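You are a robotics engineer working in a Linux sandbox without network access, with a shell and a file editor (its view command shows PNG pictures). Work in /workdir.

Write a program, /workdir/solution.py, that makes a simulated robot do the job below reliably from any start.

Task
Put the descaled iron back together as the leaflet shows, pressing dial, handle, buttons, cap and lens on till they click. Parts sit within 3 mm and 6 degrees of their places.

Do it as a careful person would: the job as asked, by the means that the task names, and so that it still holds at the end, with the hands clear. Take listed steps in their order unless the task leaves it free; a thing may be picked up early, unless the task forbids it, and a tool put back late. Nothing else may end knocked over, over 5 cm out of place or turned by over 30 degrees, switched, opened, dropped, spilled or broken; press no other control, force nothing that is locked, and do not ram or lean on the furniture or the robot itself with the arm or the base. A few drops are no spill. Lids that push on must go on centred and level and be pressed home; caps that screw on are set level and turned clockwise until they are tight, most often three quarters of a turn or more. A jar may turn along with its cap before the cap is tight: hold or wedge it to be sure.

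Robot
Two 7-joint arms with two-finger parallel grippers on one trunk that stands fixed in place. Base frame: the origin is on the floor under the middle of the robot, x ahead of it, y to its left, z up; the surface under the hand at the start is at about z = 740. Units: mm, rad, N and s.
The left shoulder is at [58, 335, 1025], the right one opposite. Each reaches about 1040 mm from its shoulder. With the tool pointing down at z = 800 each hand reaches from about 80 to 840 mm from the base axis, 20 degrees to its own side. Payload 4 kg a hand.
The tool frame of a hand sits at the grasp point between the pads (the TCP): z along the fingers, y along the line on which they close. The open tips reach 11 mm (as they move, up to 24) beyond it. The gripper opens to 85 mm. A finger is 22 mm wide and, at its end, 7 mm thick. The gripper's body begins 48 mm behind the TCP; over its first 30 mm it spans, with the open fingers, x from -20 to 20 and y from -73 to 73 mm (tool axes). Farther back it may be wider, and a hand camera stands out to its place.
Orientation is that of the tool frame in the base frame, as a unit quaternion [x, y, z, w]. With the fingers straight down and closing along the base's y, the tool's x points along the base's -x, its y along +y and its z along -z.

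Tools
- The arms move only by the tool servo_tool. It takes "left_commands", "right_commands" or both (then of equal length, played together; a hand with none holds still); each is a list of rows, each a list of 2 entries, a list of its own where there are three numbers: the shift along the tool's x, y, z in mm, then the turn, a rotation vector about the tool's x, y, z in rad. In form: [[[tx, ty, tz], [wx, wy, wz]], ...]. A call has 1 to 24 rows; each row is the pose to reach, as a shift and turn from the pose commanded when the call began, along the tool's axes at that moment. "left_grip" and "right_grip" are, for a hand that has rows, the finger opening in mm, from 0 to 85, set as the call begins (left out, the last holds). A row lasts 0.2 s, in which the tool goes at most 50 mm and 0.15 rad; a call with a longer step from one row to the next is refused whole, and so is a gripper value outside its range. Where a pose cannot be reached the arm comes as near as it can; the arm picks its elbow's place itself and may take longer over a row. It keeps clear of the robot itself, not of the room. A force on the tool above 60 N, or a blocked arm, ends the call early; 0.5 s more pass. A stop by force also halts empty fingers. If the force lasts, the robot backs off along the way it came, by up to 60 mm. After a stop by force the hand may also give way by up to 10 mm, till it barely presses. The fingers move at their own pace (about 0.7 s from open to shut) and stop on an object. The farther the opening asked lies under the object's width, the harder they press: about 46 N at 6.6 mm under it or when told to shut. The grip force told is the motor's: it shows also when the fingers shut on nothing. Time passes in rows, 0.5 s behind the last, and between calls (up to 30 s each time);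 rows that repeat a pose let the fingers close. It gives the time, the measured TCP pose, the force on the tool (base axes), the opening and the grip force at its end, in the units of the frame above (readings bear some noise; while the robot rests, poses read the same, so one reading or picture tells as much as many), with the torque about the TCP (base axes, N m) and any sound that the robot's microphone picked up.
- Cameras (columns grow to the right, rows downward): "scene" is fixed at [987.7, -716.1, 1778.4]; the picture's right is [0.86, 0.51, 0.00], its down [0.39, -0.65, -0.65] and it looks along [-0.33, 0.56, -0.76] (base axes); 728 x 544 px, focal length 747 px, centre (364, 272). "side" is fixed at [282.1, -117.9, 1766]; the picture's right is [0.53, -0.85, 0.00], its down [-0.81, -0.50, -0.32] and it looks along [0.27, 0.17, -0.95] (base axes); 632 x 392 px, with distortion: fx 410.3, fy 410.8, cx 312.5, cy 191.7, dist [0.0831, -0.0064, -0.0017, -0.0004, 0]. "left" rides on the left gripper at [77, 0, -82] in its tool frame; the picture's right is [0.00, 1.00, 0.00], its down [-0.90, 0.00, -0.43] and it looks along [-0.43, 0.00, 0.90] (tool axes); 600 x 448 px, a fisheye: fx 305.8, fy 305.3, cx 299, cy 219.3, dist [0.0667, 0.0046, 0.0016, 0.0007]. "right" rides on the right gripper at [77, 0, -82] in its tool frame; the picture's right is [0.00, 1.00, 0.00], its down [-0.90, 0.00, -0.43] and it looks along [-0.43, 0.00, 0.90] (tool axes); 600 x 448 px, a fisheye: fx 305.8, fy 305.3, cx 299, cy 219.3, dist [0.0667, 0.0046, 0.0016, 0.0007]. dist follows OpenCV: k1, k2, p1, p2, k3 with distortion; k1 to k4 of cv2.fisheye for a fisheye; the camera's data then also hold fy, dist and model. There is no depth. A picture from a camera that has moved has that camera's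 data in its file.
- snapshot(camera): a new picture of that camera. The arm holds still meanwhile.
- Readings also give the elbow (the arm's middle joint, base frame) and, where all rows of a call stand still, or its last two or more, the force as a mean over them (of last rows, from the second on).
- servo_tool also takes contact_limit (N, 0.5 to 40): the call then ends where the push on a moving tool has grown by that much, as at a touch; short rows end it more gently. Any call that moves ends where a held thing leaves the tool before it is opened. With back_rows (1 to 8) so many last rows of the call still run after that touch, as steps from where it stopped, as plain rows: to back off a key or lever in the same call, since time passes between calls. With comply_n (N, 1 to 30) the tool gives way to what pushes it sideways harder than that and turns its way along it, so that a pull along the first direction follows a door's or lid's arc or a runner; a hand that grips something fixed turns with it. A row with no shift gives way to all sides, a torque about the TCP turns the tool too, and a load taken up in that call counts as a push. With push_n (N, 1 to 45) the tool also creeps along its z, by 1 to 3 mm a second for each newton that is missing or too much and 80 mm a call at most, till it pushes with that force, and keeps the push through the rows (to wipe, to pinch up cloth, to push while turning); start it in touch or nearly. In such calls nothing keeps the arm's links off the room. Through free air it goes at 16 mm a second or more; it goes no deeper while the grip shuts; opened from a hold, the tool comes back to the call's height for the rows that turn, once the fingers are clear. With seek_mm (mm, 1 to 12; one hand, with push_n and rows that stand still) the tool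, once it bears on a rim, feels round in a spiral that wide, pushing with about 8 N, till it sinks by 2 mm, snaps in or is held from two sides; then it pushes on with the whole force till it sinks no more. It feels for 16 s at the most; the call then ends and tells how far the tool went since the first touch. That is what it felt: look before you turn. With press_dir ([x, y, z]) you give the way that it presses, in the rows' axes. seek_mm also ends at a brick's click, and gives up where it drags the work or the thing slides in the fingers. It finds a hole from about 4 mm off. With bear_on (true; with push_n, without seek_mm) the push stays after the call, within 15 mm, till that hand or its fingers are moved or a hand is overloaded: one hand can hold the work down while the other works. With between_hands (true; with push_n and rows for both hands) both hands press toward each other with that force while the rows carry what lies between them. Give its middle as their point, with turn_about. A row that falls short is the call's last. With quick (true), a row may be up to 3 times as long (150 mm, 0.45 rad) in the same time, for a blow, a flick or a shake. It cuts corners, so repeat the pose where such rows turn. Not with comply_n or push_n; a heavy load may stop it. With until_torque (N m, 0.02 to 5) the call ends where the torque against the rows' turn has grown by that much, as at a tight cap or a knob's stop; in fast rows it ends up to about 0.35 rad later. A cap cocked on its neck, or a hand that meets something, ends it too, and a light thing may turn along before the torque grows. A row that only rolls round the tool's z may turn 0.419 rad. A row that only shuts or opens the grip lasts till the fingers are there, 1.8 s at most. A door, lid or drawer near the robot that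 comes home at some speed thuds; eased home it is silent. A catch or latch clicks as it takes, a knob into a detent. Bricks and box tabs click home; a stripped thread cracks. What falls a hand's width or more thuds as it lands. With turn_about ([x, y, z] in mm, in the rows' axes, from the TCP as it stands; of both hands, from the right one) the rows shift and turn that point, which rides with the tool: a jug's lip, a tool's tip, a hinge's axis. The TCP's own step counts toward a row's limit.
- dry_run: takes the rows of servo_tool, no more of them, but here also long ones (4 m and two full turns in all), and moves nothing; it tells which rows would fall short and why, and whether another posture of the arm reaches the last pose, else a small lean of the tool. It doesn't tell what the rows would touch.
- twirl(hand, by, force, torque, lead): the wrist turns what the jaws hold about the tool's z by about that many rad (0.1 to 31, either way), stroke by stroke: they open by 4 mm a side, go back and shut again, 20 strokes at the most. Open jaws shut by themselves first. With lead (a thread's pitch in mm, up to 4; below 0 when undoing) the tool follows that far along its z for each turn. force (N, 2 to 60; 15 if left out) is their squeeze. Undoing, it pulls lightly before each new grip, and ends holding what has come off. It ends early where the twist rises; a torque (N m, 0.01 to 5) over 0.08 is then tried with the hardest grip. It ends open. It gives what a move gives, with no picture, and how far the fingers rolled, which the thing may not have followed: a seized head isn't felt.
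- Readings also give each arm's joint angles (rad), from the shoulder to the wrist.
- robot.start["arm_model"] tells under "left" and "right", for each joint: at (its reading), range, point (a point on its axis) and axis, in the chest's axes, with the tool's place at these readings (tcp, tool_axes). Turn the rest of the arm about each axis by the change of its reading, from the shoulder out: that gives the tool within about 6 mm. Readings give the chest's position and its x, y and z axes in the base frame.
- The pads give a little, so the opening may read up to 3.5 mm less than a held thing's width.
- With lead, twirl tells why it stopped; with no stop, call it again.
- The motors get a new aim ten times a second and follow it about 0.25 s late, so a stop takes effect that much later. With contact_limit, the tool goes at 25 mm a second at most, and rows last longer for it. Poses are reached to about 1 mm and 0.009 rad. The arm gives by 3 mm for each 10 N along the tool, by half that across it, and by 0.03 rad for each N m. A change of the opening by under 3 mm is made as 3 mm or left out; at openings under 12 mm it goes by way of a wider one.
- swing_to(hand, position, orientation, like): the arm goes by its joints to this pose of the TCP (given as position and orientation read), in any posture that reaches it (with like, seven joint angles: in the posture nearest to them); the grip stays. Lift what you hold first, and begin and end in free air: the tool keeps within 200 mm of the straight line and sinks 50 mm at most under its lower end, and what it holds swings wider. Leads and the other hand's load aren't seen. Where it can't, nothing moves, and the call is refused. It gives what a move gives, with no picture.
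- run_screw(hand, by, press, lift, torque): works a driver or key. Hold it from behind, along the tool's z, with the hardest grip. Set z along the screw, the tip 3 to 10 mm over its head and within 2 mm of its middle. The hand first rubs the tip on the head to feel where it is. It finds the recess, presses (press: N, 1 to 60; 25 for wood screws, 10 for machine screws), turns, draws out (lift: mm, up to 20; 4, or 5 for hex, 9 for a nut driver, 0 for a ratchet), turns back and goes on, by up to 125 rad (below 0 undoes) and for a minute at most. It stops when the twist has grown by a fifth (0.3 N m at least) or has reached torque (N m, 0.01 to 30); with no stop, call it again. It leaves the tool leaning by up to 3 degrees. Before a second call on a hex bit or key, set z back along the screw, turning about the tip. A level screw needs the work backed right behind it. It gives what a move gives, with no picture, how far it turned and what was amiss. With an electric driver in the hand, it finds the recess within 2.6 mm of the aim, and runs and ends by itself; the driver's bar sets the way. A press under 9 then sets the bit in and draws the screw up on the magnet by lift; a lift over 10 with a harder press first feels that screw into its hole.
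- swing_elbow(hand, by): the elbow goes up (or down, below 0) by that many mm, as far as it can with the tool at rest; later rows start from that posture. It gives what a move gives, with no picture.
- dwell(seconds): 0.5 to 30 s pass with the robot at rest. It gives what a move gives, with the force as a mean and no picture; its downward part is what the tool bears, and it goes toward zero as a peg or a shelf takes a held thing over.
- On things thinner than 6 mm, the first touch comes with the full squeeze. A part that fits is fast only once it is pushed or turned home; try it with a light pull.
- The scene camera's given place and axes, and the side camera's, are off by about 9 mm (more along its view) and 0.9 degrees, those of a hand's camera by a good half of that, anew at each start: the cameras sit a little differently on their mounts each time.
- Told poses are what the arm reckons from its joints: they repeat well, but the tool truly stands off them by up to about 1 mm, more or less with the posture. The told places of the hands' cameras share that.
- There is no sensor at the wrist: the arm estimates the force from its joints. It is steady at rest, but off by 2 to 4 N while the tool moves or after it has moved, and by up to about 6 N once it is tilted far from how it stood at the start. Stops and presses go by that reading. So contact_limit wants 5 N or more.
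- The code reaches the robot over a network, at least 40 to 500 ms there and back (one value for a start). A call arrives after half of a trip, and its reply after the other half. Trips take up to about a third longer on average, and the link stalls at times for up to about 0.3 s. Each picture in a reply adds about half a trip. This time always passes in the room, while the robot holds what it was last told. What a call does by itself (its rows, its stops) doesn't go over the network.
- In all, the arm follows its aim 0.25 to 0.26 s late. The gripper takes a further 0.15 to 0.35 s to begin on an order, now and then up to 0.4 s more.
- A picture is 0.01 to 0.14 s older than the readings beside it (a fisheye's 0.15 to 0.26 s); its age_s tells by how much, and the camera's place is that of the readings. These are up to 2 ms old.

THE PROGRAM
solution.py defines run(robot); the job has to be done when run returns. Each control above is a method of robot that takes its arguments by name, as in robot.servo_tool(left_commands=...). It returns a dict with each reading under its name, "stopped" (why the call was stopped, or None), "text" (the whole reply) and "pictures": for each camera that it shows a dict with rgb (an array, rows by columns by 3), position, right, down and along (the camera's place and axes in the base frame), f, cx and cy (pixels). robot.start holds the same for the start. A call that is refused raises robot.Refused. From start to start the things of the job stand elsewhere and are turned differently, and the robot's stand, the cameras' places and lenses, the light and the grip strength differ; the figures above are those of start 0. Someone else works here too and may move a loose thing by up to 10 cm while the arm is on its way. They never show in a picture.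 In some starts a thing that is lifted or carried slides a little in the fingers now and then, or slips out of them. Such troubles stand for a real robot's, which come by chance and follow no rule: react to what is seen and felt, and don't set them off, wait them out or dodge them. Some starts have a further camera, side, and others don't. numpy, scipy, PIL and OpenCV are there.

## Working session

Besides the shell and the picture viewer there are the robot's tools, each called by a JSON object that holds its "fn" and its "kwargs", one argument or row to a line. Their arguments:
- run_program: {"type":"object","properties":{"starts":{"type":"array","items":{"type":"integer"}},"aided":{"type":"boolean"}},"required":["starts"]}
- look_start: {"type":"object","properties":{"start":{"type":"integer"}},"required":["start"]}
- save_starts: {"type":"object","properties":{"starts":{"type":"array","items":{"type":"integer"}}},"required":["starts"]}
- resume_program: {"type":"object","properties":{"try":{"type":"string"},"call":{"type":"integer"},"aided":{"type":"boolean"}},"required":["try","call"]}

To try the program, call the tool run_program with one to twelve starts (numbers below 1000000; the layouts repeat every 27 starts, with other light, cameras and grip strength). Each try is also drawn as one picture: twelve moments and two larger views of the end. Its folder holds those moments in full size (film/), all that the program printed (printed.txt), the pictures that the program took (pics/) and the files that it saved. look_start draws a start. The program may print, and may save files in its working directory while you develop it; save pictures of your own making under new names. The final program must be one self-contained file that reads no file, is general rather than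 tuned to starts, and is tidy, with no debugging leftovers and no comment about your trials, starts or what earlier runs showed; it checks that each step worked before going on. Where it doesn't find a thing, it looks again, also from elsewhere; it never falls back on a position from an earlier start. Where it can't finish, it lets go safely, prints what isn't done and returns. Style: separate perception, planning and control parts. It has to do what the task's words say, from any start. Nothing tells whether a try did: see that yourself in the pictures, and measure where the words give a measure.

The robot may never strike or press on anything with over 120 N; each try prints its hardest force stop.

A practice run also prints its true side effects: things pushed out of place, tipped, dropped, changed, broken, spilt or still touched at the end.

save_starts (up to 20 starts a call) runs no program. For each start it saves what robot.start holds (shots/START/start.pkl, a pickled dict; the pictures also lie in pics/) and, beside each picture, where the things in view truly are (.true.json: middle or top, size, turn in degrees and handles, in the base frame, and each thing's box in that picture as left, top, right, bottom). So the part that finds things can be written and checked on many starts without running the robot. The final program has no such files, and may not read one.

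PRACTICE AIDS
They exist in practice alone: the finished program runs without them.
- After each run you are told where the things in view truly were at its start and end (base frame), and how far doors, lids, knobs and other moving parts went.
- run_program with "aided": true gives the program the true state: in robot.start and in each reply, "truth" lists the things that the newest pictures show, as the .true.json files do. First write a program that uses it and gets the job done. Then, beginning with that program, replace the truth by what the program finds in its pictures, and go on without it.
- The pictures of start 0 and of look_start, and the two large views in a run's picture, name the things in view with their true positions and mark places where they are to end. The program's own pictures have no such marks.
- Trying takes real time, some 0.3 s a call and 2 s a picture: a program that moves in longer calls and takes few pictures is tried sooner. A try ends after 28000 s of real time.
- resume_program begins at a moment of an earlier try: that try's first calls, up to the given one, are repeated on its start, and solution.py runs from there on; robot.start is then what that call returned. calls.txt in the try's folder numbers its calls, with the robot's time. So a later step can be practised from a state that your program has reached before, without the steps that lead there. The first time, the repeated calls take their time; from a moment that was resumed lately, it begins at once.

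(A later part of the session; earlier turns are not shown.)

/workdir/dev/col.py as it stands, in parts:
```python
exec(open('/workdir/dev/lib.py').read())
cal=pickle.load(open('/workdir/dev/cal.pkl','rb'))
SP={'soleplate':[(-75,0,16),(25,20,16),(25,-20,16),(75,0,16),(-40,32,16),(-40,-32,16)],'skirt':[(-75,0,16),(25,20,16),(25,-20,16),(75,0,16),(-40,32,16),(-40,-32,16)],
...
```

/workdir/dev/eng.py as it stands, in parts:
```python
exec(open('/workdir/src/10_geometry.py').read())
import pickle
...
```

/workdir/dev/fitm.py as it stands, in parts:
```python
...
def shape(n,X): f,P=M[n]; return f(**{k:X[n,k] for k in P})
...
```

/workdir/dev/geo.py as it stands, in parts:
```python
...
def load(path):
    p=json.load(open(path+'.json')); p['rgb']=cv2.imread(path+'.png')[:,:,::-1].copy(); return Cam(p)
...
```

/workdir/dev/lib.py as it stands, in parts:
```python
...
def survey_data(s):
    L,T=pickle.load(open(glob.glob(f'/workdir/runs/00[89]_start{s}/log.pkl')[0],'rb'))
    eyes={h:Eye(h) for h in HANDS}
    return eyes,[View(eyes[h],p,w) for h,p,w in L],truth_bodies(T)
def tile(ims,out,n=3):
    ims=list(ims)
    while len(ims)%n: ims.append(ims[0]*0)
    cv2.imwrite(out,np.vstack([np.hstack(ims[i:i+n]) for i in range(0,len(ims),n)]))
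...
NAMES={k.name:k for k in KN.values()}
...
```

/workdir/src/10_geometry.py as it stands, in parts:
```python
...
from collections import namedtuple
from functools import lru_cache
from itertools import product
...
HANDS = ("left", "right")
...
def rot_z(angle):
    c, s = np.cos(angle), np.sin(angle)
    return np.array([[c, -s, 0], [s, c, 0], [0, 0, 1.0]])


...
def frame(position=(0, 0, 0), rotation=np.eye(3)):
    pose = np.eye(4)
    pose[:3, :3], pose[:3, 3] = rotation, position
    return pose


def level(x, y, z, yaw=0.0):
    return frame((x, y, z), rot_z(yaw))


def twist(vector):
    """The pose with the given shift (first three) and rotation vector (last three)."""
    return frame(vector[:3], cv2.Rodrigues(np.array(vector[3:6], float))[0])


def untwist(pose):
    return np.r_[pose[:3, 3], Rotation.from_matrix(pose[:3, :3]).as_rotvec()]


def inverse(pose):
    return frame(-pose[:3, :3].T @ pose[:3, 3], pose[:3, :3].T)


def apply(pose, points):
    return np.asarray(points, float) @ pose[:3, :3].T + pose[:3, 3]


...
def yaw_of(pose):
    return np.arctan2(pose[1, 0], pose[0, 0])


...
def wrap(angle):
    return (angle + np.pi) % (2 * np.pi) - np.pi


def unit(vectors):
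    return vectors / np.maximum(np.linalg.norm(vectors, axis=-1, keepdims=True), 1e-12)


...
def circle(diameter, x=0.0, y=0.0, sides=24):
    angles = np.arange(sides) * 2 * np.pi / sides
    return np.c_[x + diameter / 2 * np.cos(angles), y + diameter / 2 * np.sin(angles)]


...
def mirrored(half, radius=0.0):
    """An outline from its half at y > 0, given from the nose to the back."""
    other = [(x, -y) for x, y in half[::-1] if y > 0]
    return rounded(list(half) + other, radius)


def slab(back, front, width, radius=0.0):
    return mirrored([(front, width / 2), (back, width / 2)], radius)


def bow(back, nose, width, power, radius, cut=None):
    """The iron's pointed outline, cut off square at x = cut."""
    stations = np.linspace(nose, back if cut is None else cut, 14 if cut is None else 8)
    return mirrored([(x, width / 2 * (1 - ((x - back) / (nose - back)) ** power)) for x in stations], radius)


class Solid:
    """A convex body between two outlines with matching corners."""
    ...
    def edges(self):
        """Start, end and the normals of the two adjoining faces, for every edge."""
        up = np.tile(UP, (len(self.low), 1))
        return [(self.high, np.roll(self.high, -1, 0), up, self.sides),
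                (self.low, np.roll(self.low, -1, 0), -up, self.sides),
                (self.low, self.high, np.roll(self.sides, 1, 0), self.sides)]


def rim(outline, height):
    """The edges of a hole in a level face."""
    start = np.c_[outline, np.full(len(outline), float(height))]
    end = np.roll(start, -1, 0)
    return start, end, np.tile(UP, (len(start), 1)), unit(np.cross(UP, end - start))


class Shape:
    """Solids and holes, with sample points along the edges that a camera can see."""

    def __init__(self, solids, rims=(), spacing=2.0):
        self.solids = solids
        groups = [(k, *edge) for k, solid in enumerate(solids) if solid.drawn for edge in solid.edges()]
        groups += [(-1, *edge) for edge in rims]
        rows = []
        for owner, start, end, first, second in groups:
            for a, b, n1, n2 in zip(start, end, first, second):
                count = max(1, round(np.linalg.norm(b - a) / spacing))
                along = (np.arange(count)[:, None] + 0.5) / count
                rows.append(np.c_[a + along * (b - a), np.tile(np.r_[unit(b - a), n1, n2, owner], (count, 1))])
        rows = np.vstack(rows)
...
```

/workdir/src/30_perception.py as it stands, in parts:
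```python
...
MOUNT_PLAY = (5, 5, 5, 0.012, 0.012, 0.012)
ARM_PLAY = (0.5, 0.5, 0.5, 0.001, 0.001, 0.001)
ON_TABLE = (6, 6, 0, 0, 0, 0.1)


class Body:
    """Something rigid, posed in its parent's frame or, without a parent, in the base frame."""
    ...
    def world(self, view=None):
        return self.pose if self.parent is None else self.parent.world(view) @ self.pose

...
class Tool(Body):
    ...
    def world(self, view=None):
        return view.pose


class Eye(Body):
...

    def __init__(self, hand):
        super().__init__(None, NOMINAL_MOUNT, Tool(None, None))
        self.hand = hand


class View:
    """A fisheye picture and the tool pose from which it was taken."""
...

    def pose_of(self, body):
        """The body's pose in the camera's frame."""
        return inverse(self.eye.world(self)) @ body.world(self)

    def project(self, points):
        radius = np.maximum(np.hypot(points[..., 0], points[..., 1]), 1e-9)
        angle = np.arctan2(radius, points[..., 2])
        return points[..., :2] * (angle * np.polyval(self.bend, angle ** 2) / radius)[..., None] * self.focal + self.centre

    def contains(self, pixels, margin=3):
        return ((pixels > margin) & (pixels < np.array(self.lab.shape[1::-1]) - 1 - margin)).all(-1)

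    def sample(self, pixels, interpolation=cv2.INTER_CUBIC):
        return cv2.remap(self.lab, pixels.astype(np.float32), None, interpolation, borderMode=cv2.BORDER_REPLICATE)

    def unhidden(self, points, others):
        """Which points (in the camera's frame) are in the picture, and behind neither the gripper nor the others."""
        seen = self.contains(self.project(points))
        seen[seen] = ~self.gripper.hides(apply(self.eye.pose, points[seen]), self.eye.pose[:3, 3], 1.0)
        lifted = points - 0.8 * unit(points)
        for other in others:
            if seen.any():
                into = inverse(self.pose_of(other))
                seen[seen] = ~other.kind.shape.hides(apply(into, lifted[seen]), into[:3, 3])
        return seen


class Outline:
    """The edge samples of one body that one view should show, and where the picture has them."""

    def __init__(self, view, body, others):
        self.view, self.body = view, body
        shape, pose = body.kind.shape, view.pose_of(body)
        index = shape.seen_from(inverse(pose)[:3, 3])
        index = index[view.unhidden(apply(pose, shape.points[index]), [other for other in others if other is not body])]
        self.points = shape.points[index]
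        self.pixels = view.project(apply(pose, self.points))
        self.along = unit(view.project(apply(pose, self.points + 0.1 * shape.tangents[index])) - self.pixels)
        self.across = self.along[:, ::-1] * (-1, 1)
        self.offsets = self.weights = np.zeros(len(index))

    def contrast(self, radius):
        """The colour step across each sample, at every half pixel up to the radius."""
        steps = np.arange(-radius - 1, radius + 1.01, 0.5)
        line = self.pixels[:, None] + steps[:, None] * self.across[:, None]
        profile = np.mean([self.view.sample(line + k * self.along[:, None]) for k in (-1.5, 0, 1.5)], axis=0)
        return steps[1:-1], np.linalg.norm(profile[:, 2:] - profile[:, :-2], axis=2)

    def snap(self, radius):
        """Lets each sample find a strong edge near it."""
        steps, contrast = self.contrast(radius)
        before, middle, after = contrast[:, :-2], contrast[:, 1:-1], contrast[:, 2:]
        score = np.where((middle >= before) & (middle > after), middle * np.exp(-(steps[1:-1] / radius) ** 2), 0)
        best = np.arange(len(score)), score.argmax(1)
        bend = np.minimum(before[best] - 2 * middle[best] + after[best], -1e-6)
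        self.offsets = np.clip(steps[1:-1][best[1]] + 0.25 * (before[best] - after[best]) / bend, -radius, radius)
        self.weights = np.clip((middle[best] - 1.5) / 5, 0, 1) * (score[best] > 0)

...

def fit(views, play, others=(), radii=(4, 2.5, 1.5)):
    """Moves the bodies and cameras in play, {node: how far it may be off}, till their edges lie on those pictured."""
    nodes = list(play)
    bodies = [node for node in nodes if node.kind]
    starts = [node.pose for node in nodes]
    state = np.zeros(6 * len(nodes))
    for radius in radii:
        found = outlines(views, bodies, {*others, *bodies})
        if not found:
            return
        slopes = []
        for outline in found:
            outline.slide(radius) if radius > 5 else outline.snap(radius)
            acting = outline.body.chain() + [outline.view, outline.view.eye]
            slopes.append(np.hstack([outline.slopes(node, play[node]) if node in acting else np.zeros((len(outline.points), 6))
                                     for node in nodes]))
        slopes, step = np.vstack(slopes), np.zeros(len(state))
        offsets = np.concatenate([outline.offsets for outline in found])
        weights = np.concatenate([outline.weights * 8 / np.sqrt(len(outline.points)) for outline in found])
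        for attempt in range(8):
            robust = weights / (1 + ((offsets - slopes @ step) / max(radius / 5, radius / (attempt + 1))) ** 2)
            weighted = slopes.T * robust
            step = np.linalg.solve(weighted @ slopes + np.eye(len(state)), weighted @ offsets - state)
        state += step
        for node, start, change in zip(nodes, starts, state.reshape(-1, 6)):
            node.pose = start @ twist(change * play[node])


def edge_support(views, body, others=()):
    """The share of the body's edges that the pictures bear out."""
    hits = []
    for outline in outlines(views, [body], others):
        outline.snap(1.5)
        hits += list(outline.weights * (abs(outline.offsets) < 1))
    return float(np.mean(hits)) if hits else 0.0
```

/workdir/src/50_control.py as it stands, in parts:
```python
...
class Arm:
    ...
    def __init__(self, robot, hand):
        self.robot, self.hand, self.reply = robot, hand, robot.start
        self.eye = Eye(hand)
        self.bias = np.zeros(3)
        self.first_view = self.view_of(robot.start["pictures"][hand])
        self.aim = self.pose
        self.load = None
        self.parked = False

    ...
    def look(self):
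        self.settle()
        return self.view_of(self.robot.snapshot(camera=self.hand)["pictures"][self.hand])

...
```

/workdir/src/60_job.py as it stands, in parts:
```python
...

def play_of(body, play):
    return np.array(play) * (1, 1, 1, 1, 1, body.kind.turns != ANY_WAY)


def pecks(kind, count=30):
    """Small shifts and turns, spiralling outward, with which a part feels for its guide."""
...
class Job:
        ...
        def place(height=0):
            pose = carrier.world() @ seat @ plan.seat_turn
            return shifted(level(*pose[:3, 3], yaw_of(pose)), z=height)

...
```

```bash
cd /workdir && cp -r src /workdir/dev/src_v2 && python3 - <<'E'
p='src/10_geometry.py'; s=open(p).read()
s=s.replace("from functools import lru_cache","from functools import cached_property, lru_cache")
s=s.replace('''    """Solids and holes, with sample points along the edges that a camera can see."""

    def __init__(self, solids, rims=(), spacing=2.0):
        self.solids = solids
''','''    """Solids and holes, with sample points along the edges. The true edges stray from these by the roughness."""

    def __init__(self, solids, rims=(), spacing=2.0, roughness=0.0):
        self.solids, self.roughness = solids, roughness
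''')
open(p,'w').write(s)
E
cat > src/20_parts.py <<'E'


# ======================================================================================
# The parts and the gripper
# ======================================================================================

TABLE = 740.0
QUARTER = np.pi / 2
ONE_WAY, TWO_WAYS, ANY_WAY = 1, 2, 24

# A thing's colour against the table's (brightness, red over green, green over blue, as logarithms), how far
# that varies, and the height at which its outline shows best.
Look = namedtuple("Look", "tint spread height")

# A way to hold a part: where along its x, the yaw of the tool, the width between the pads, the finger tips'
# heights over its foot, and how far off the pads' middle it may sit.
Grip = namedtuple("Grip", "x yaw width tips slides", defaults=[(0,)])

# A spot at which the finger tips press a part home: where along its x, how high it is, its radius, and the opening.
Push = namedtuple("Push", "x top radius width", defaults=[0])

# turns: its equivalent yaws. rims: the heights over its seat at which it meets a guide. early: how far above its
# seat the fingers may let go.
Kind = namedtuple("Kind", "name shape look turns grips pushes rims early clicks", defaults=[ONE_WAY, (), (), (), 0, False])


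def post(diameter, bottom, top, x=0.0, y=0.0):
    return Solid(circle(diameter, x, y, 24 if diameter < 12 else 48), bottom, top)


def soleplate_shape():
    solids = [Solid(bow(-113.3, 115.2, 112.5, 2.75, 5.1), 0, 4.1), Solid(bow(-109.3, 109.8, 102.3, 2.75, 5.1), 4.1, 16)]
    pins = [post(6.1, 16, 43, x, y) for x, y in ((-91.8, 16), (-91.8, -16), (6.3, 0))]
    return Shape(solids + pins, [rim(circle(16.7, 48.2), 16), rim(slab(-58.7, -21.4, 27.2), 16)])


def skirt_shape():
    holes = [circle(7, -90, 16), circle(7, -90, -16), circle(7, 8.1), circle(17, 50.1), slab(-57.2, -18.8, 28.6)]
    body = Solid(bow(-110.9, 113.1, 110.2, 2.75, 5.7), 0, 16, bow(-108.1, 111.7, 104.3, 2.75, 5.7))
    return Shape([body], [rim(hole, 16) for hole in holes])


def tank_shape():
    solids = [Solid(bow(-160.9, 58.6, 96.8, 2.75, 4.5, -50), 0, 14), Solid(bow(-160.9, 52.4, 90.6, 2.75, 3.6, -47.5), 14, 24.2),
              Solid(mirrored([(21.3, 15), (-0.1, 24.1), (-50.1, 24.1)], 5.5), 24.2, 54), post(13.2, 24.2, 32, 36.4)]
    holes = [circle(13.5, -23.9, 12.5), circle(13.5, -23.9, -12.5), circle(8.8, 6.2)]
    return Shape(solids, [rim(hole, 54) for hole in holes] + [rim(circle(8.6, 36.4), 32)])


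def heel_shape():
    return Shape([Solid(slab(-19, 19, 96, 7), 0, 14.5), Solid(slab(-17.5, 17.5, 95.5, 5), 14.5, 34, slab(-16.3, 16.3, 47.8, 1)),
                  Solid(slab(-16, 16, 43.8, 1), 34, 54), Solid(slab(-7.4, 7.4, 20, 0.5), 54, 65)])


def handle_shape():
    outlines = [mirrored([(-47.7, 14), (-56.7, 22.8), (-85.8, 22.8)], 7), slab(-54.7, 16.1, 28.1),
                mirrored([(86.2, 15), (65.4, 24), (18.1, 24), (10.1, 14)], 7)]
    solids = [Solid(outline, bottom, top) for outline in outlines for bottom, top in ((0, 13.8), (13.8, 24.1))]
    holes = [circle(9.2, 41, 12.5), circle(9.2, 41, -12.5), circle(17.2, 71.1)]
    return Shape(solids + [post(6.1, 24.1, 29.5, -69)], [rim(hole, 24.1) for hole in holes])


def thermostat_shape():
    blocks = [Solid(slab(-18.1, 18.1, 26.1, 3), 0, 13.1), Solid(slab(-16, 16, 20, 2.2), 13.1, 20)]
    return Shape(blocks + [post(12.1, 20, 27), post(6, 27, 37)])


def rack_shape():
    blocks = [Solid(slab(x - 15, x + 15, 30, 3), 6, top) for x, top in ((-75, 22), (-25, 22), (25, 22), (76, 40))]
    return Shape([Solid(slab(-95, 95, 40, 3), 0, 6)] + blocks)


def leaflet_shape():
    """The leaning sheet on its stand; its origin lies under a strip along the lower edge."""
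    return Shape([Solid(slab(-15, 15, 420), 0, 0.5, drawn=False), Solid(slab(-15, -13, 420), 0, 262, slab(142, 144, 420)),
                  Solid(slab(-13, 178, 300), 0, 170, slab(90, 120, 300), drawn=False)], spacing=8)


@lru_cache(None)
def gripper_at(width):
    """The palm and the fingers at this opening, in the tool frame."""
    tip, half = tip_reach(width), width / 2

    def band(x, inner, outer, side):
        return slab(-x, x, outer - inner) + (0, side * (inner + outer) / 2)

    solids = [Solid(slab(-38, 38, 84), -130, -74)]
    for side in (1, -1):
        solids += [Solid(band(11, half, half + 6.5, side), tip - 38, tip),
                   Solid(band(7.5, half + 6, half + 14, side), tip - 40, tip - 5, band(7.5, half + 6, half + 12.5, side)),
                   Solid(band(20, 5, 68, side), -90, tip - 37, band(20, half + 1, half + 26, side))]
    return Shape(solids, spacing=3.0)


def tip_reach(width):
    """How far the finger tips reach beyond the TCP at this opening."""
    return np.sqrt(57.5 ** 2 - (width / 2 - 5.7) ** 2) - 34.2


def grey(brightness, spread, height):
    return Look((brightness, -0.18, -0.29), (spread, 0.07, 0.08), height)


CAMERA_AND_WRIST = Shape([Solid(slab(38, 112, 50), -135, -70), post(96, -310, -130)], spacing=12)
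LEAFLET = Kind("leaflet", leaflet_shape(), grey(0.35, 0.3, 0))
RACK = Kind("rack", rack_shape(), Look((-0.6, 0.06, -0.08), (0.3, 0.12, 0.1), 15))
SOLEPLATE = Kind("soleplate", soleplate_shape(), grey(0.2, 0.17, 12))
THERMOSTAT = Kind("thermostat", thermostat_shape(), Look((0, 0, 0.35), (0.35, 0.12, 0.25), 18), TWO_WAYS,
                  [Grip(0, 0, 26, (8, 5.5)), Grip(0, QUARTER, 36, (8, 5.5))], [Push(0, 38, 3)], (8,), early=2)
SEAL = Kind("seal", Shape([post(16, 0, 31.7)], [rim(circle(5.8), 31.7)]), Look((-0.3, 0.65, -0.05), (0.3, 0.25, 0.15), 24),
            ANY_WAY, [Grip(0, 0, 16, (14,))], [Push(0, 32, 8)], (8,))
SKIRT = Kind("skirt", skirt_shape(), grey(-0.3, 0.22, 12), ONE_WAY, [Grip(-83.2, yaw, 52, (7,)) for yaw in (QUARTER, -QUARTER)],
             [Push(-5, 16, 11, 60)], (28, 23.7, 12), early=12)
TANK = Kind("tank", tank_shape(), Look((-0.15, -1.0, -0.35), (0.35, 0.35, 0.12), 24), ONE_WAY,
            [Grip(-14, yaw, 48, (32,)) for yaw in (0, np.pi)] + [Grip(-14.4, yaw, 71.4, (37,)) for yaw in (QUARTER, -QUARTER)],
            [Push(-8, 54, 11)], (12, 7.7))
HEEL = Kind("heel rest", heel_shape(), grey(0.35, 0.2, 28), TWO_WAYS, [Grip(0, 0, 44, (38,)), Grip(0, QUARTER, 32, (38,))],
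            [Push(0, 65, 8)], (12,))
DIAL = Kind("dial", Shape([post(52.5, 0, 14.6)], roughness=0.8), Look((0.2, -0.16, 0.25), (0.25, 0.07, 0.2), 12), ANY_WAY,
            [Grip(0, 0, 53, (2,))], [Push(0, 15, 11)], (10,), clicks=True)
PUMP = Kind("pump", Shape([post(12.6, 0, 29), post(7.6, 29, 61.5)]), grey(0.3, 0.3, 25), ANY_WAY,
            [Grip(0, 0, 8, (38,))], [Push(0, 62, 4)], (30,))
HANDLE = Kind("handle", handle_shape(), grey(-0.2, 0.22, 20), ONE_WAY, [Grip(-4, yaw, 28, (4,)) for yaw in (0, np.pi)],
              [Push(x, 24, 11) for x in (-53, -40, -20)], (32, 11), clicks=True)
BUTTON = Kind("button", Shape([post(17.9, 0, 14.4)]), Look((-0.1, -0.55, -0.72), (0.35, 0.2, 0.22), 11), ANY_WAY,
              [Grip(0, 0, 18, (2,), (0, 3, -3))], [Push(0, 15, 9)], (8,), clicks=True)
ROD = Kind("rod", Shape([post(7.1, 0, 48), Solid(circle(14.6, sides=48), 48, 99, circle(16.4, sides=48))]),
           Look((-0.15, -0.6, 0.16), (0.35, 0.2, 0.15), 85), ANY_WAY,
           [Grip(0, 0, 16, (84,))], [Push(0, 100, 8)], (80, 56, 32, 10), early=8)
LENS = Kind("lens", Shape([post(15.9, 0, 13.5)]), Look((0, 0.2, 0.55), (0.3, 0.2, 0.35), 9), ANY_WAY,
            [Grip(0, 0, 16, (2,))], [Push(0, 14, 8)], (5.5,), clicks=True)
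CAP = Kind("cap", Shape([post(20.8, 0, 15.5)], roughness=0.8), grey(0.35, 0.2, 13), ANY_WAY,
           [Grip(0, 0, 21, (2,), (0, 4, -4, 7.5, -7.5))], [Push(0, 16, 10)], (8,), clicks=True)

# The leaflet's steps: the part, the part that locates it, and its seat in that one's frame.
STEPS = [(THERMOSTAT, SOLEPLATE, (-40, 0, 8)), (SEAL, SOLEPLATE, (48.2, 0, 8)), (SKIRT, SOLEPLATE, (-1.85, 0, 16)),
         (TANK, SOLEPLATE, (42, 0, 32)), (HEEL, SOLEPLATE, (-91.8, 0, 32)), (DIAL, THERMOSTAT, (0, 0, 27)),
         (PUMP, TANK, (-23.9, 12.5, 24)), (PUMP, TANK, (-23.9, -12.5, 24)), (HANDLE, SOLEPLATE, (-22.9, 0, 86)),
         (BUTTON, HANDLE, (41, 12.5, 24)), (BUTTON, HANDLE, (41, -12.5, 24)), (ROD, HANDLE, (71.1, 0, -56)),
         (LENS, HANDLE, (-69, 0, 24)), (CAP, TANK, (36.4, 0, 24.2))]

# Where pumps and rod stand in the rack.
RACKED = [(PUMP, (-25, 0, 6)), (PUMP, (25, 0, 6)), (ROD, (76, 0, 6))]
E
python3 - <<'E'
p='/workdir/src/30_perception.py'; s=open(p).read()
s=s.replace('''        self.hand = hand


class View''','''        self.table_tint = None


class View''').replace("    def __init__(self, hand):\n        super()","    def __init__(self):\n        super()")
s=s.replace('''    def pose_of(self, body):''','''    @cached_property
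    def tint(self):
        return np.log(cv2.GaussianBlur(self.rgb, (0, 0), 1) + 0.02) @ np.float32([[1 / 3, 1, 0], [1 / 3, -1, 1], [1 / 3, 0, -1]])

    def pose_of(self, body):''')
s=s.replace('''    def contains(self, pixels''','''    def rays(self, pixels):
        """The directions, in the camera's frame, in which these pixels look."""
        bent, angles = (pixels - self.centre) / self.focal, np.linspace(0, 1.5, 300)
        angle = np.interp(np.linalg.norm(bent, axis=-1, keepdims=True), angles * np.polyval(self.bend, angles ** 2), angles)
        return np.concatenate([unit(bent) * np.sin(angle), np.cos(angle)], axis=-1)

    def contains(self, pixels''')
s=s.replace('''    def sample(self, pixels, interpolation=cv2.INTER_CUBIC):
        return cv2.remap(self.lab, pixels.astype(np.float32), None, interpolation, borderMode=cv2.BORDER_REPLICATE)

''','')
s=s.replace('''        return seen


class Outline''','''        return seen

    def unexplained(self, known):
        """A picture that is 1 where neither the gripper nor a known thing shows."""
        rows, columns = self.lab.shape[:2]
        pixels = np.mgrid[1.5:columns:4, 1.5:rows:4].T
        free = self.unhidden(2000 * self.rays(pixels).reshape(-1, 3), known).reshape(pixels.shape[:2])
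        return cv2.resize(cv2.erode(free.astype(np.float32), np.ones((3, 3))), (columns, rows))


def sample(picture, pixels, border=cv2.BORDER_REPLICATE):
    return cv2.remap(picture, pixels.astype(np.float32), None, cv2.INTER_CUBIC, borderMode=border)


class Outline''')
s=s.replace("self.view.sample(line","sample(self.view.lab, line")
s=s.replace('''        self.offsets = self.weights = np.zeros(len(index))
''','''        self.offsets = self.weights = np.zeros(len(index))
        self.stray = shape.roughness * view.focal[0] / np.linalg.norm(pose[:3, 3])
''')
s=s.replace('''        steps, contrast = self.contrast(radius)
        before,''','''        radius += round(2 * self.stray) / 2
        steps, contrast = self.contrast(radius)
        before,''')
s=s.replace('''        for attempt in range(8):
            robust = weights / (1 + ((offsets - slopes @ step) / max(radius / 5, radius / (attempt + 1))) ** 2)''','''        stray = np.concatenate([np.full(len(outline.points), outline.stray) for outline in found])
        for attempt in range(8):
            scale = 2 * stray + radius / min(attempt + 1, 5)
            robust = weights / (1 + stray ** 2) / (1 + ((offsets - slopes @ step) / scale) ** 2)''')
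s=s.replace("(abs(outline.offsets) < 1))","(abs(outline.offsets) < 1 + outline.stray))")
s=s.replace('''ON_TABLE = (6, 6, 0, 0, 0, 0.1)
''','''ON_TABLE = (6, 6, 0, 0, 0, 0.1)
FIXED = (0,) * 6
''')
s=s.replace('''def fit(views, play,''','''def play_of(body, play):
    return np.array(play) * (1, 1, 1, 1, 1, body.kind.turns != ANY_WAY)


def fit(views, play,''')
open(p,'w').write(s)
E
cat > src/32_search.py <<'E'


# ======================================================================================
# Perception: finding things by their colour and outline
# ======================================================================================

CELL = 2.0
WORK_AREA = np.array([[300.0, -620.0], [1000.0, 640.0]])
TABLE_SPREAD = (0.35, 0.06, 0.07)


def level_grid(area, z, cell=CELL):
    """Points on a level plane, indexed by x and then y."""
    x, y = np.mgrid[area[0, 0]:area[1, 0]:cell, area[0, 1]:area[1, 1]:cell]
    return np.stack([x, y, np.full(x.shape, z)], axis=-1)


def measure_table_tint(views):
    """The table's colour as this camera shows it: the middle one of all that it sees there."""
    tints = []
    for view in views:
        points = apply(inverse(view.eye.world(view)), level_grid(WORK_AREA + [[120], [-150]], TABLE, 10).reshape(-1, 3))
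        column, row = view.project(points[view.unhidden(points, ())]).astype(int).T
        tints.append(view.tint[row, column])
    return np.median(np.vstack(tints), axis=0)


def likeness(view, look):
    """How much more each pixel looks like the thing than like the table."""
    tint = view.tint - view.eye.table_tint
    thing, table = (np.exp(-0.5 * (offset ** 2).sum(-1)) for offset in ((tint - look.tint) / look.spread, tint / TABLE_SPREAD))
    return (thing / (thing + table + 0.15)).astype(np.float32)


def mosaic(views, look, points, known):
    """The likeness at points of a level plane, averaged over the views that see them."""
    total, weights = np.zeros((2, *points.shape[:2]), np.float32)
    for view in views:
        local = apply(inverse(view.eye.world(view)), points)
        pixels = view.project(local)
        weight = sample(view.unexplained(known), pixels, cv2.BORDER_CONSTANT) * (300 / np.linalg.norm(local, axis=-1)) ** 3
        total += weight * sample(likeness(view, look), pixels)
        weights += weight
    return total / (weights + 0.02)


def stencil(kind, yaw):
    """Weights that favour the thing's footprint and penalise a band around it."""
    half = int((kind.shape.reach + 16) / CELL)
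    inside = np.zeros((2 * half + 1,) * 2, np.uint8)
    for solid in kind.shape.solids[:1 if kind is LEAFLET else None]:
        if solid.low[0, 2] <= kind.look.height:
            outline = (solid.low @ rot_z(yaw).T)[:, 1::-1] / CELL + half
            cv2.fillConvexPoly(inside, np.rint(outline).astype(np.int32), 1)
    apart = cv2.distanceTransform(1 - inside, cv2.DIST_L2, 3) * CELL
    band = (apart > 4) & (apart < 15)
    return (inside / inside.sum() - band / band.sum()).astype(np.float32)


def candidates(kind, views, area, floor, known, count):
    """The likeliest level poses for a thing of this kind, each with how well its colour and footprint match."""
    points = level_grid(area, floor + kind.look.height)
    picture = mosaic(views, kind.look, points, known)
    steps = 1 if kind.turns == ANY_WAY else int(np.clip(kind.shape.reach / 4, 12, 30)) * 2 // kind.turns
    yaws = np.arange(steps) * 2 * np.pi / kind.turns / steps
    match = np.stack([cv2.filter2D(picture, -1, stencil(kind, yaw), borderType=cv2.BORDER_CONSTANT) for yaw in yaws])
    for _ in range(count):
        k, i, j = np.unravel_index(match.argmax(), match.shape)
        yield level(*points[i, j, :2], floor, yaws[k]), float(match[k, i, j])
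        alike = abs(wrap((yaws - yaws[k]) * kind.turns)) < 0.6 * kind.turns
        match[alike[:, None, None] & (np.linalg.norm(points - points[i, j], axis=-1) < 12 + kind.shape.reach / 3)] = -1


def best_views(body, views, known, count=3):
    """The nearest views that show most of the body."""
    corners = body.kind.shape.corners[::3]
    shown = [view for view in views if view.unhidden(apply(view.pose_of(body), corners), known).mean() > 0.7]
    return sorted(shown, key=lambda view: np.linalg.norm(view.pose_of(body)[:3, 3]))[:count]


def find(kind, views, known, area=WORK_AREA, floor=TABLE):
    """The pose of a thing of this kind that stands on the floor given and is none of those known, or None."""
    best, best_score = None, 0.0
    for pose, match in candidates(kind, views, area, floor, known, 5):
        if match < 0.15 or match + 1 < best_score:
            break
        fitted = []
        for view in best_views(Body(kind, pose), views, known):
            body = Body(kind, pose)
            fit([view], {body: play_of(body, ON_TABLE)}, known, (14, 7, 3, 2))
            fitted.append((edge_support([view], body, known), untwist(inverse(pose) @ body.pose)))
        support = np.mean([support for support, _ in fitted] or 0)
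        if support > 0.25 and match + support > best_score:
            best, best_score = pose @ twist(np.median([change for _, change in fitted], axis=0)), match + support
    return best
E
sed -i 's/Eye(h)/Eye()/; s/Eye(l\[.hand.\])/Eye()/' dev/lib.py dev/*.py; sed -i 's/Eye(hand)/Eye()/' src/50_control.py
cat > dev/d1.py <<'E'
exec(open('/workdir/dev/lib.py').read())
cal=pickle.load(open('/workdir/dev/cal.pkl','rb'))
def report(kind,V,known,B):
    t0=time.time(); rows=[]
    T=[b for b in B if b.kind is kind]
    for pose,match in candidates(kind,V,WORK_AREA,TABLE,known,4):
        fitted=[]
        for view in best_views(Body(kind,pose),V,known):
            body=Body(kind,pose); fit([view],{body:play_of(body,ON_TABLE)},known,(14,7,3,2)); fitted.append((edge_support([view],body,known),untwist(inverse(pose)@body.pose)))
        sup=np.mean([f[0] for f in fitted] or 0); p=pose@twist(np.median([f[1] for f in fitted],axis=0)) if fitted else pose
        ok=any(np.linalg.norm((p-b.pose)[:2,3])<16 and (kind.turns==ANY_WAY or abs(wrap((yaw_of(p)-yaw_of(b.pose))*kind.turns))<0.2*kind.turns) for b in T)
        rows.append((match+sup,match,sup,ok,p))
    rows.sort(key=lambda r:-r[0]); good=[r for r in rows if r[3]]; bad=[r for r in rows if not r[3]]
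    if kind is LEAFLET: good,bad=rows[:1],rows[1:]
    txt='%s %s/%s'%(kind.name[:4],'%d+%d'%(good[0][1]*100,good[0][2]*100) if good else 'NONE','%d+%d'%(bad[0][1]*100,bad[0][2]*100) if bad else '-')
    if not rows[0][3] and kind is not LEAFLET: txt+='!!!'
    return (good or rows)[0][4],txt
for s in map(int,sys.argv[1:]):
    t0=time.time(); eyes,V,B=survey_data(s); known=[]; out=[]
    for e in eyes.values(): e.table_tint=measure_table_tint([v for v in V if v.eye is e])
    for k in (TANK,DIAL,SKIRT,SOLEPLATE,HANDLE):
        p,t=report(k,V,known,B); known.append(Body(k,p)); out.append(t)
    fit(V,{**{b:play_of(b,ON_TABLE) for b in known},**{e:MOUNT_PLAY for e in eyes.values()}},known,(14,14,8,4,2.5))
    out.append('dM %.1f'%max(np.linalg.norm((eyes[h].pose-cal[s][0][h])[:3,3]) for h in HANDS))
    for k in (LEAFLET,HEEL,RACK,THERMOSTAT,SEAL,BUTTON,BUTTON,LENS,CAP):
        p,t=report(k,V,known,B); known.append(Body(k,p)); out.append(t)
        if k is LEAFLET: out.append('%s %d'%(apply(p,[82,0,0])[:2].round(),np.degrees(yaw_of(p))))
        if k is RACK: known+=[Body(kk,p@frame(pl)) for kk,pl in RACKED]
    print(s,'%ds'%(time.time()-t0),' '.join(out),flush=True)
E
(OMP_NUM_THREADS=1 python3 dev/d1.py 0 2 4 6 > /tmp/o1 2>&1 & OMP_NUM_THREADS=1 python3 dev/d1.py 1 3 13 7 > /tmp/o2 2>&1; wait); cat /tmp/o1 /tmp/o2
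```

```text
0 17s tank NONE/43+15!!! dial 64+96/- skir 66+79/44+29 sole 66+67/46+23 hand 65+85/56+38 dM 0.3 leaf 43+4/46+0 [761. 124.] -179 heel 56+50/39+26 rack 22+54/22+43 ther NONE/41+12!!! seal 52+89/27+22 butt 63+97/31+65 butt 63+95/31+65 lens 32+96/42+61 cap 70+91/48+34
2 16s tank 48+67/37+29 dial 65+97/- skir 59+96/39+27 sole 69+65/46+27 hand 61+91/51+40 dM 0.7 leaf 45+0/45+0 [932. 257.] 11 heel 59+47/33+30 rack NONE/34+28!!! ther NONE/36+13!!! seal 49+90/30+23 butt 65+99/4+52 butt 56+99/4+52 lens 33+93/30+50 cap 71+92/62+37
4 17s tank 49+52/43+17 dial 70+97/19+26 skir 66+94/44+27 sole 66+63/46+23 hand 70+90/58+36 dM 0.4 leaf 35+21/35+0 [695.  19.] -174 heel 54+52/62+28 rack NONE/28+24!!! ther NONE/26+24!!! seal 57+93/40+34 butt 68+100/21+37 butt 66+96/21+37 lens 39+98/34+31 cap 64+89/42+43
6 18s tank 48+45/46+17 dial 49+97/16+13 skir 58+74/38+30 sole 65+53/45+20 hand 57+67/50+34 dM 0.3 leaf 49+0/49+0 [1010.  -29.] 11 heel 50+43/55+8 rack 20+69/20+62 ther NONE/32+12!!! seal 46+91/25+22 butt 67+94/6+50 butt 59+94/6+50 lens NONE/30+59!!! cap 74+95/47+25
1 17s tank 46+66/39+21 dial 50+97/- skir 59+69/40+25 sole 62+52/46+24 hand 49+81/45+41 dM 0.5 leaf 45+6/43+0 [777. 179.] 179 heel 62+47/54+32 rack NONE/23+33!!! ther NONE/32+40!!! seal 53+87/25+19 butt 66+100/17+66 butt 62+97/17+66 lens 29+76/33+33 cap 70+92/51+50
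3 16s tank 53+70/43+28 dial 61+98/- skir 64+66/38+54 sole 67+50/47+22 hand 65+76/58+39 dM 0.2 leaf 30+20/30+0 [790. 116.] 174 heel NONE/50+35!!! rack 25+74/25+66 ther NONE/30+10!!! seal 55+94/22+19 butt 72+95/36+56 butt 65+99/36+56 lens 41+94/30+52 cap NONE/60+58!!!
13 17s tank 48+68/42+19 dial 60+97/19+29 skir 64+76/39+32 sole 65+57/44+27 hand 64+51/54+28 dM 0.6 leaf 36+10/36+0 [663. 171.] 172 heel 67+48/56+26 rack NONE/27+23!!! ther NONE/229+10!!! seal 55+94/30+20 butt 64+97/19+31 butt 17+84/15+38 lens 32+83/33+63 cap 68+92/38+59
7 18s tank 47+70/41+24 dial 68+93/- skir 63+69/41+30 sole 64+46/45+25 hand 63+69/53+37 dM 0.2 leaf 35+15/37+0 [680. 269.] 164 heel 61+53/59+27 rack NONE/29+18!!! ther NONE/42+27!!! seal 57+91/25+22 butt 71+96/18+48 butt 48+94/18+48 lens NONE/63+27!!! cap 71+85/59+64
```

```bash
cd /workdir && python3 - <<'E'
p='/workdir/src/30_perception.py'; s=open(p).read()
s=s.replace('''def sample(picture, pixels, border=cv2.BORDER_REPLICATE):
    return cv2.remap(picture, pixels.astype(np.float32), None, cv2.INTER_CUBIC, borderMode=border)''','''def sample(picture, pixels, interpolation=cv2.INTER_LINEAR):
    return cv2.remap(picture, pixels.astype(np.float32), None, interpolation)''')
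s=s.replace("self.along[:, None]) for k in (-1.5, 0, 1.5)], axis=0)","self.along[:, None], cv2.INTER_CUBIC) for k in (-1.5, 0, 1.5)], 0)")
s=s.replace("cv2.remap(picture, pixels.astype(np.float32), None, interpolation)","cv2.remap(picture, pixels.astype(np.float32), None, interpolation, borderMode=cv2.BORDER_REPLICATE)")
open(p,'w').write(s)
p='/workdir/src/32_search.py'; s=open(p).read()
s=s.replace("sample(view.unexplained(known), pixels, cv2.BORDER_CONSTANT) * (300","sample(view.unexplained(known), pixels) * view.contains(pixels) * (300")
open(p,'w').write(s)
E
cat > dev/d2.py <<'E'
exec(open('/workdir/dev/lib.py').read())
cal=pickle.load(open('/workdir/dev/cal.pkl','rb'))
ims=[]
for s in map(int,sys.argv[2:]):
    eyes,V,B=survey_data(s)
    for h in HANDS: eyes[h].pose=cal[s][0][h]; eyes[h].table_tint=measure_table_tint([v for v in V if v.eye is eyes[h]])
    known=[b for b in B if b.kind in (TANK,DIAL,SKIRT,SOLEPLATE,HANDLE)]
    P=level_grid(WORK_AREA,TABLE+12); tot=0; W=0
    for v in V:
        l=apply(inverse(v.eye.world(v)),P); px=v.project(l); w=sample(v.unexplained([]),px)*v.contains(px)*(300/np.linalg.norm(l,axis=-1))**3; tot=tot+w[...,None]*sample(v.rgb,px); W=W+w[...,None]
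    ims.append((tot/(W+1e-6)*255).astype('u1')[:,:,::-1])
    m=np.stack([mosaic(V,NAMES[k].look,level_grid(WORK_AREA,TABLE+NAMES[k].look.height),known) for k in sys.argv[1].split(',')],-1)
    ims.append((m.clip(0,1)*255).astype('u1')[:,:,::-1])
tile([np.ascontiguousarray(i) for i in ims],'/workdir/v/a.png',2)
E
python3 dev/d2.py thermostat,rack,cap 3 7 6
```

```text
(no output)
```

View /workdir/v/a.png

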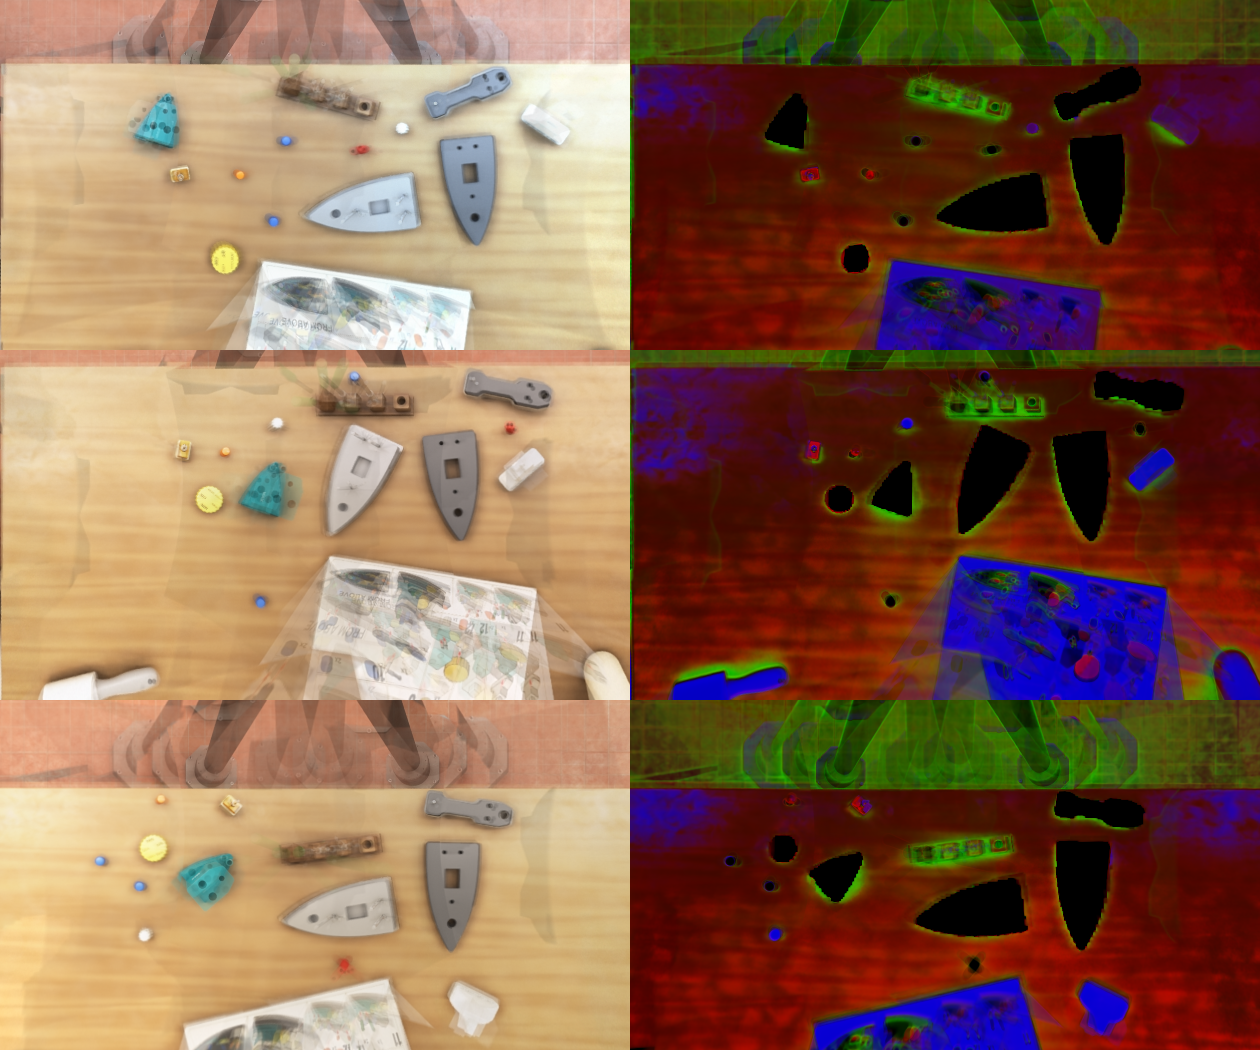

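```bash
cd /workdir && python3 - <<'E'
p='/workdir/src/32_search.py'; s=open(p).read()
a=s.index('def likeness('); b=s.index('def mosaic(')
s=s[:a]+'''def bell(offsets, spread):
    return np.exp(-0.5 * ((offsets / np.float32(spread)) ** 2).sum(-1))


@lru_cache(32)
def tableness(view):
    """How well each pixel matches the table around it, whose sheen and shade vary from place to place."""
    small = cv2.resize(view.tint, None, fx=0.25, fy=0.25, interpolation=cv2.INTER_AREA)
    around = view.eye.table_tint
    for spread in ((0.5, 0.12, 0.2), (0.25, 0.06, 0.08)):
        weight = bell(small - around, spread)[..., None]
        blurred = cv2.GaussianBlur(np.dstack([small * weight, weight]), (0, 0), 7)
        around = (blurred[..., :3] + 0.01 * view.eye.table_tint) / (blurred[..., 3:] + 0.01)
    return bell(view.tint - cv2.resize(around, view.tint.shape[1::-1]), TABLE_SPREAD)


def likeness(view, look):
    """How much more each pixel looks like the thing than like the table."""
    thing = bell(view.tint - view.eye.table_tint - np.float32(look.tint), look.spread)
    return thing / (thing + 3 * tableness(view) + 0.15)


'''+s[b:]
s=s.replace("TABLE_SPREAD = (0.35, 0.06, 0.07)","TABLE_SPREAD = (0.2, 0.04, 0.05)")
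s=s.replace('''    shown = [view for view in views if view.unhidden(apply(view.pose_of(body), corners), known).mean() > 0.7]
''','''    shares = [view.unhidden(apply(view.pose_of(body), corners), known).mean() for view in views]
    shown = [view for view, share in zip(views, shares) if share > 0.75 * max(shares)]
''')
open(p,'w').write(s)
p='/workdir/src/20_parts.py'; s=open(p).read()
s=s.replace("Look((0, 0, 0.35), (0.35, 0.12, 0.25), 18)","Look((0, -0.03, 0.15), (0.6, 0.18, 0.4), 16)").replace("Look((-0.6, 0.06, -0.08), (0.3, 0.12, 0.1), 15)","Look((-0.6, 0.04, -0.08), (0.4, 0.15, 0.15), 15)")
open(p,'w').write(s)
E
sed -i 's/(LEAFLET,HEEL,RACK,THERMOSTAT,SEAL,BUTTON,BUTTON,LENS,CAP)/(LEAFLET,HEEL,RACK,SEAL,BUTTON,BUTTON,THERMOSTAT,LENS,CAP)/' dev/d1.py
(OMP_NUM_THREADS=1 python3 dev/d1.py 0 2 4 6 > /tmp/o1 2>&1 & OMP_NUM_THREADS=1 python3 dev/d1.py 1 3 13 7 > /tmp/o2 2>&1; wait); cat /tmp/o1 /tmp/o2; python3 dev/d2.py thermostat,rack,cap 3 7
```

```text
0 17s tank NONE/43+15!!! dial 67+96/- skir 66+79/44+29 sole 66+67/46+23 hand 65+85/56+38 dM 0.3 leaf 46+67/34+60 [924. 116.] 0 heel 54+51/54+28 rack NONE/31+45!!! seal 52+89/24+39 butt 62+97/10+63 butt 62+95/10+63 ther NONE/40+31!!! lens 46+96/32+52 cap 71+93/45+32
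2 17s tank 48+67/37+29 dial 67+97/- skir 59+96/38+29 sole 69+65/46+27 hand 62+91/51+40 dM 0.7 leaf 45+79/35+60 [930. 258.] 13 heel 59+47/37+40 rack NONE/35+27!!! seal 54+90/24+15 butt 65+99/4+53 butt 56+99/4+53 ther NONE/41+19!!! lens 42+93/28+59 cap 71+93/58+28
4 18s tank 49+52/43+17 dial 73+97/20+28 skir 66+94/44+27 sole 65+63/46+23 hand 70+90/58+36 dM 0.4 leaf 36+49/34+27 [861.  36.] 6 heel 54+52/61+28 rack NONE/41+21!!! seal 56+93/28+19 butt 67+100/5+63 butt 66+97/5+63 ther NONE/41+16!!! lens 48+98/29+21 cap 67+89/49+45
6 18s tank 48+45/46+18 dial 54+97/- skir 58+77/38+30 sole 65+53/44+20 hand 57+67/50+34 dM 0.3 leaf 49+98/36+37 [1006.  -29.] 13 heel 50+44/58+21 rack 31+64/31+63 seal 56+91/22+14 butt 67+94/6+50 butt 59+94/6+50 ther NONE/33+40!!! lens 33+79/25+24 cap 73+95/44+21
1 17s tank 46+66/39+21 dial 51+97/- skir 59+75/40+25 sole 62+52/45+24 hand 51+81/47+41 dM 0.5 leaf 43+63/35+57 [938. 177.] -1 heel 61+48/35+18 rack 31+61/31+55 seal 53+87/25+28 butt 65+100/7+62 butt 62+97/7+62 ther 32+82/33+14 lens 39+76/20+40 cap 70+92/44+32
3 17s tank 53+70/43+28 dial 61+98/- skir 64+66/38+54 sole 67+50/47+22 hand 65+77/58+39 dM 0.2 leaf 30+79/26+68 [955. 101.] -8 heel NONE/36+31!!! rack 32+69/32+63 seal 57+94/19+23 butt 70+95/5+25 butt 65+99/4+28 ther 37+83/36+25 lens 54+94/16+35 cap 35+85/61+38
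13 17s tank 48+68/42+19 dial 60+97/21+25 skir 64+76/38+32 sole 63+57/42+27 hand 64+51/55+28 dM 0.6 leaf 38+73/35+27 [827. 148.] -4 heel 60+50/56+26 rack NONE/38+23!!! seal 56+95/30+20 butt 66+96/3+63 butt 63+97/3+63 ther NONE/47+15!!! lens 38+83/35+61 cap 68+92/49+34
7 18s tank 47+70/41+24 dial 70+93/- skir 62+69/41+32 sole 64+46/45+21 hand 63+69/53+37 dM 0.2 leaf 36+59/33+30 [846. 227.] -11 heel 53+52/59+27 rack NONE/34+22!!! seal 57+91/28+26 butt 70+96/7+53 butt 47+94/4+61 ther NONE/42+18!!! lens 35+81/28+36 cap 70+85/46+35
```

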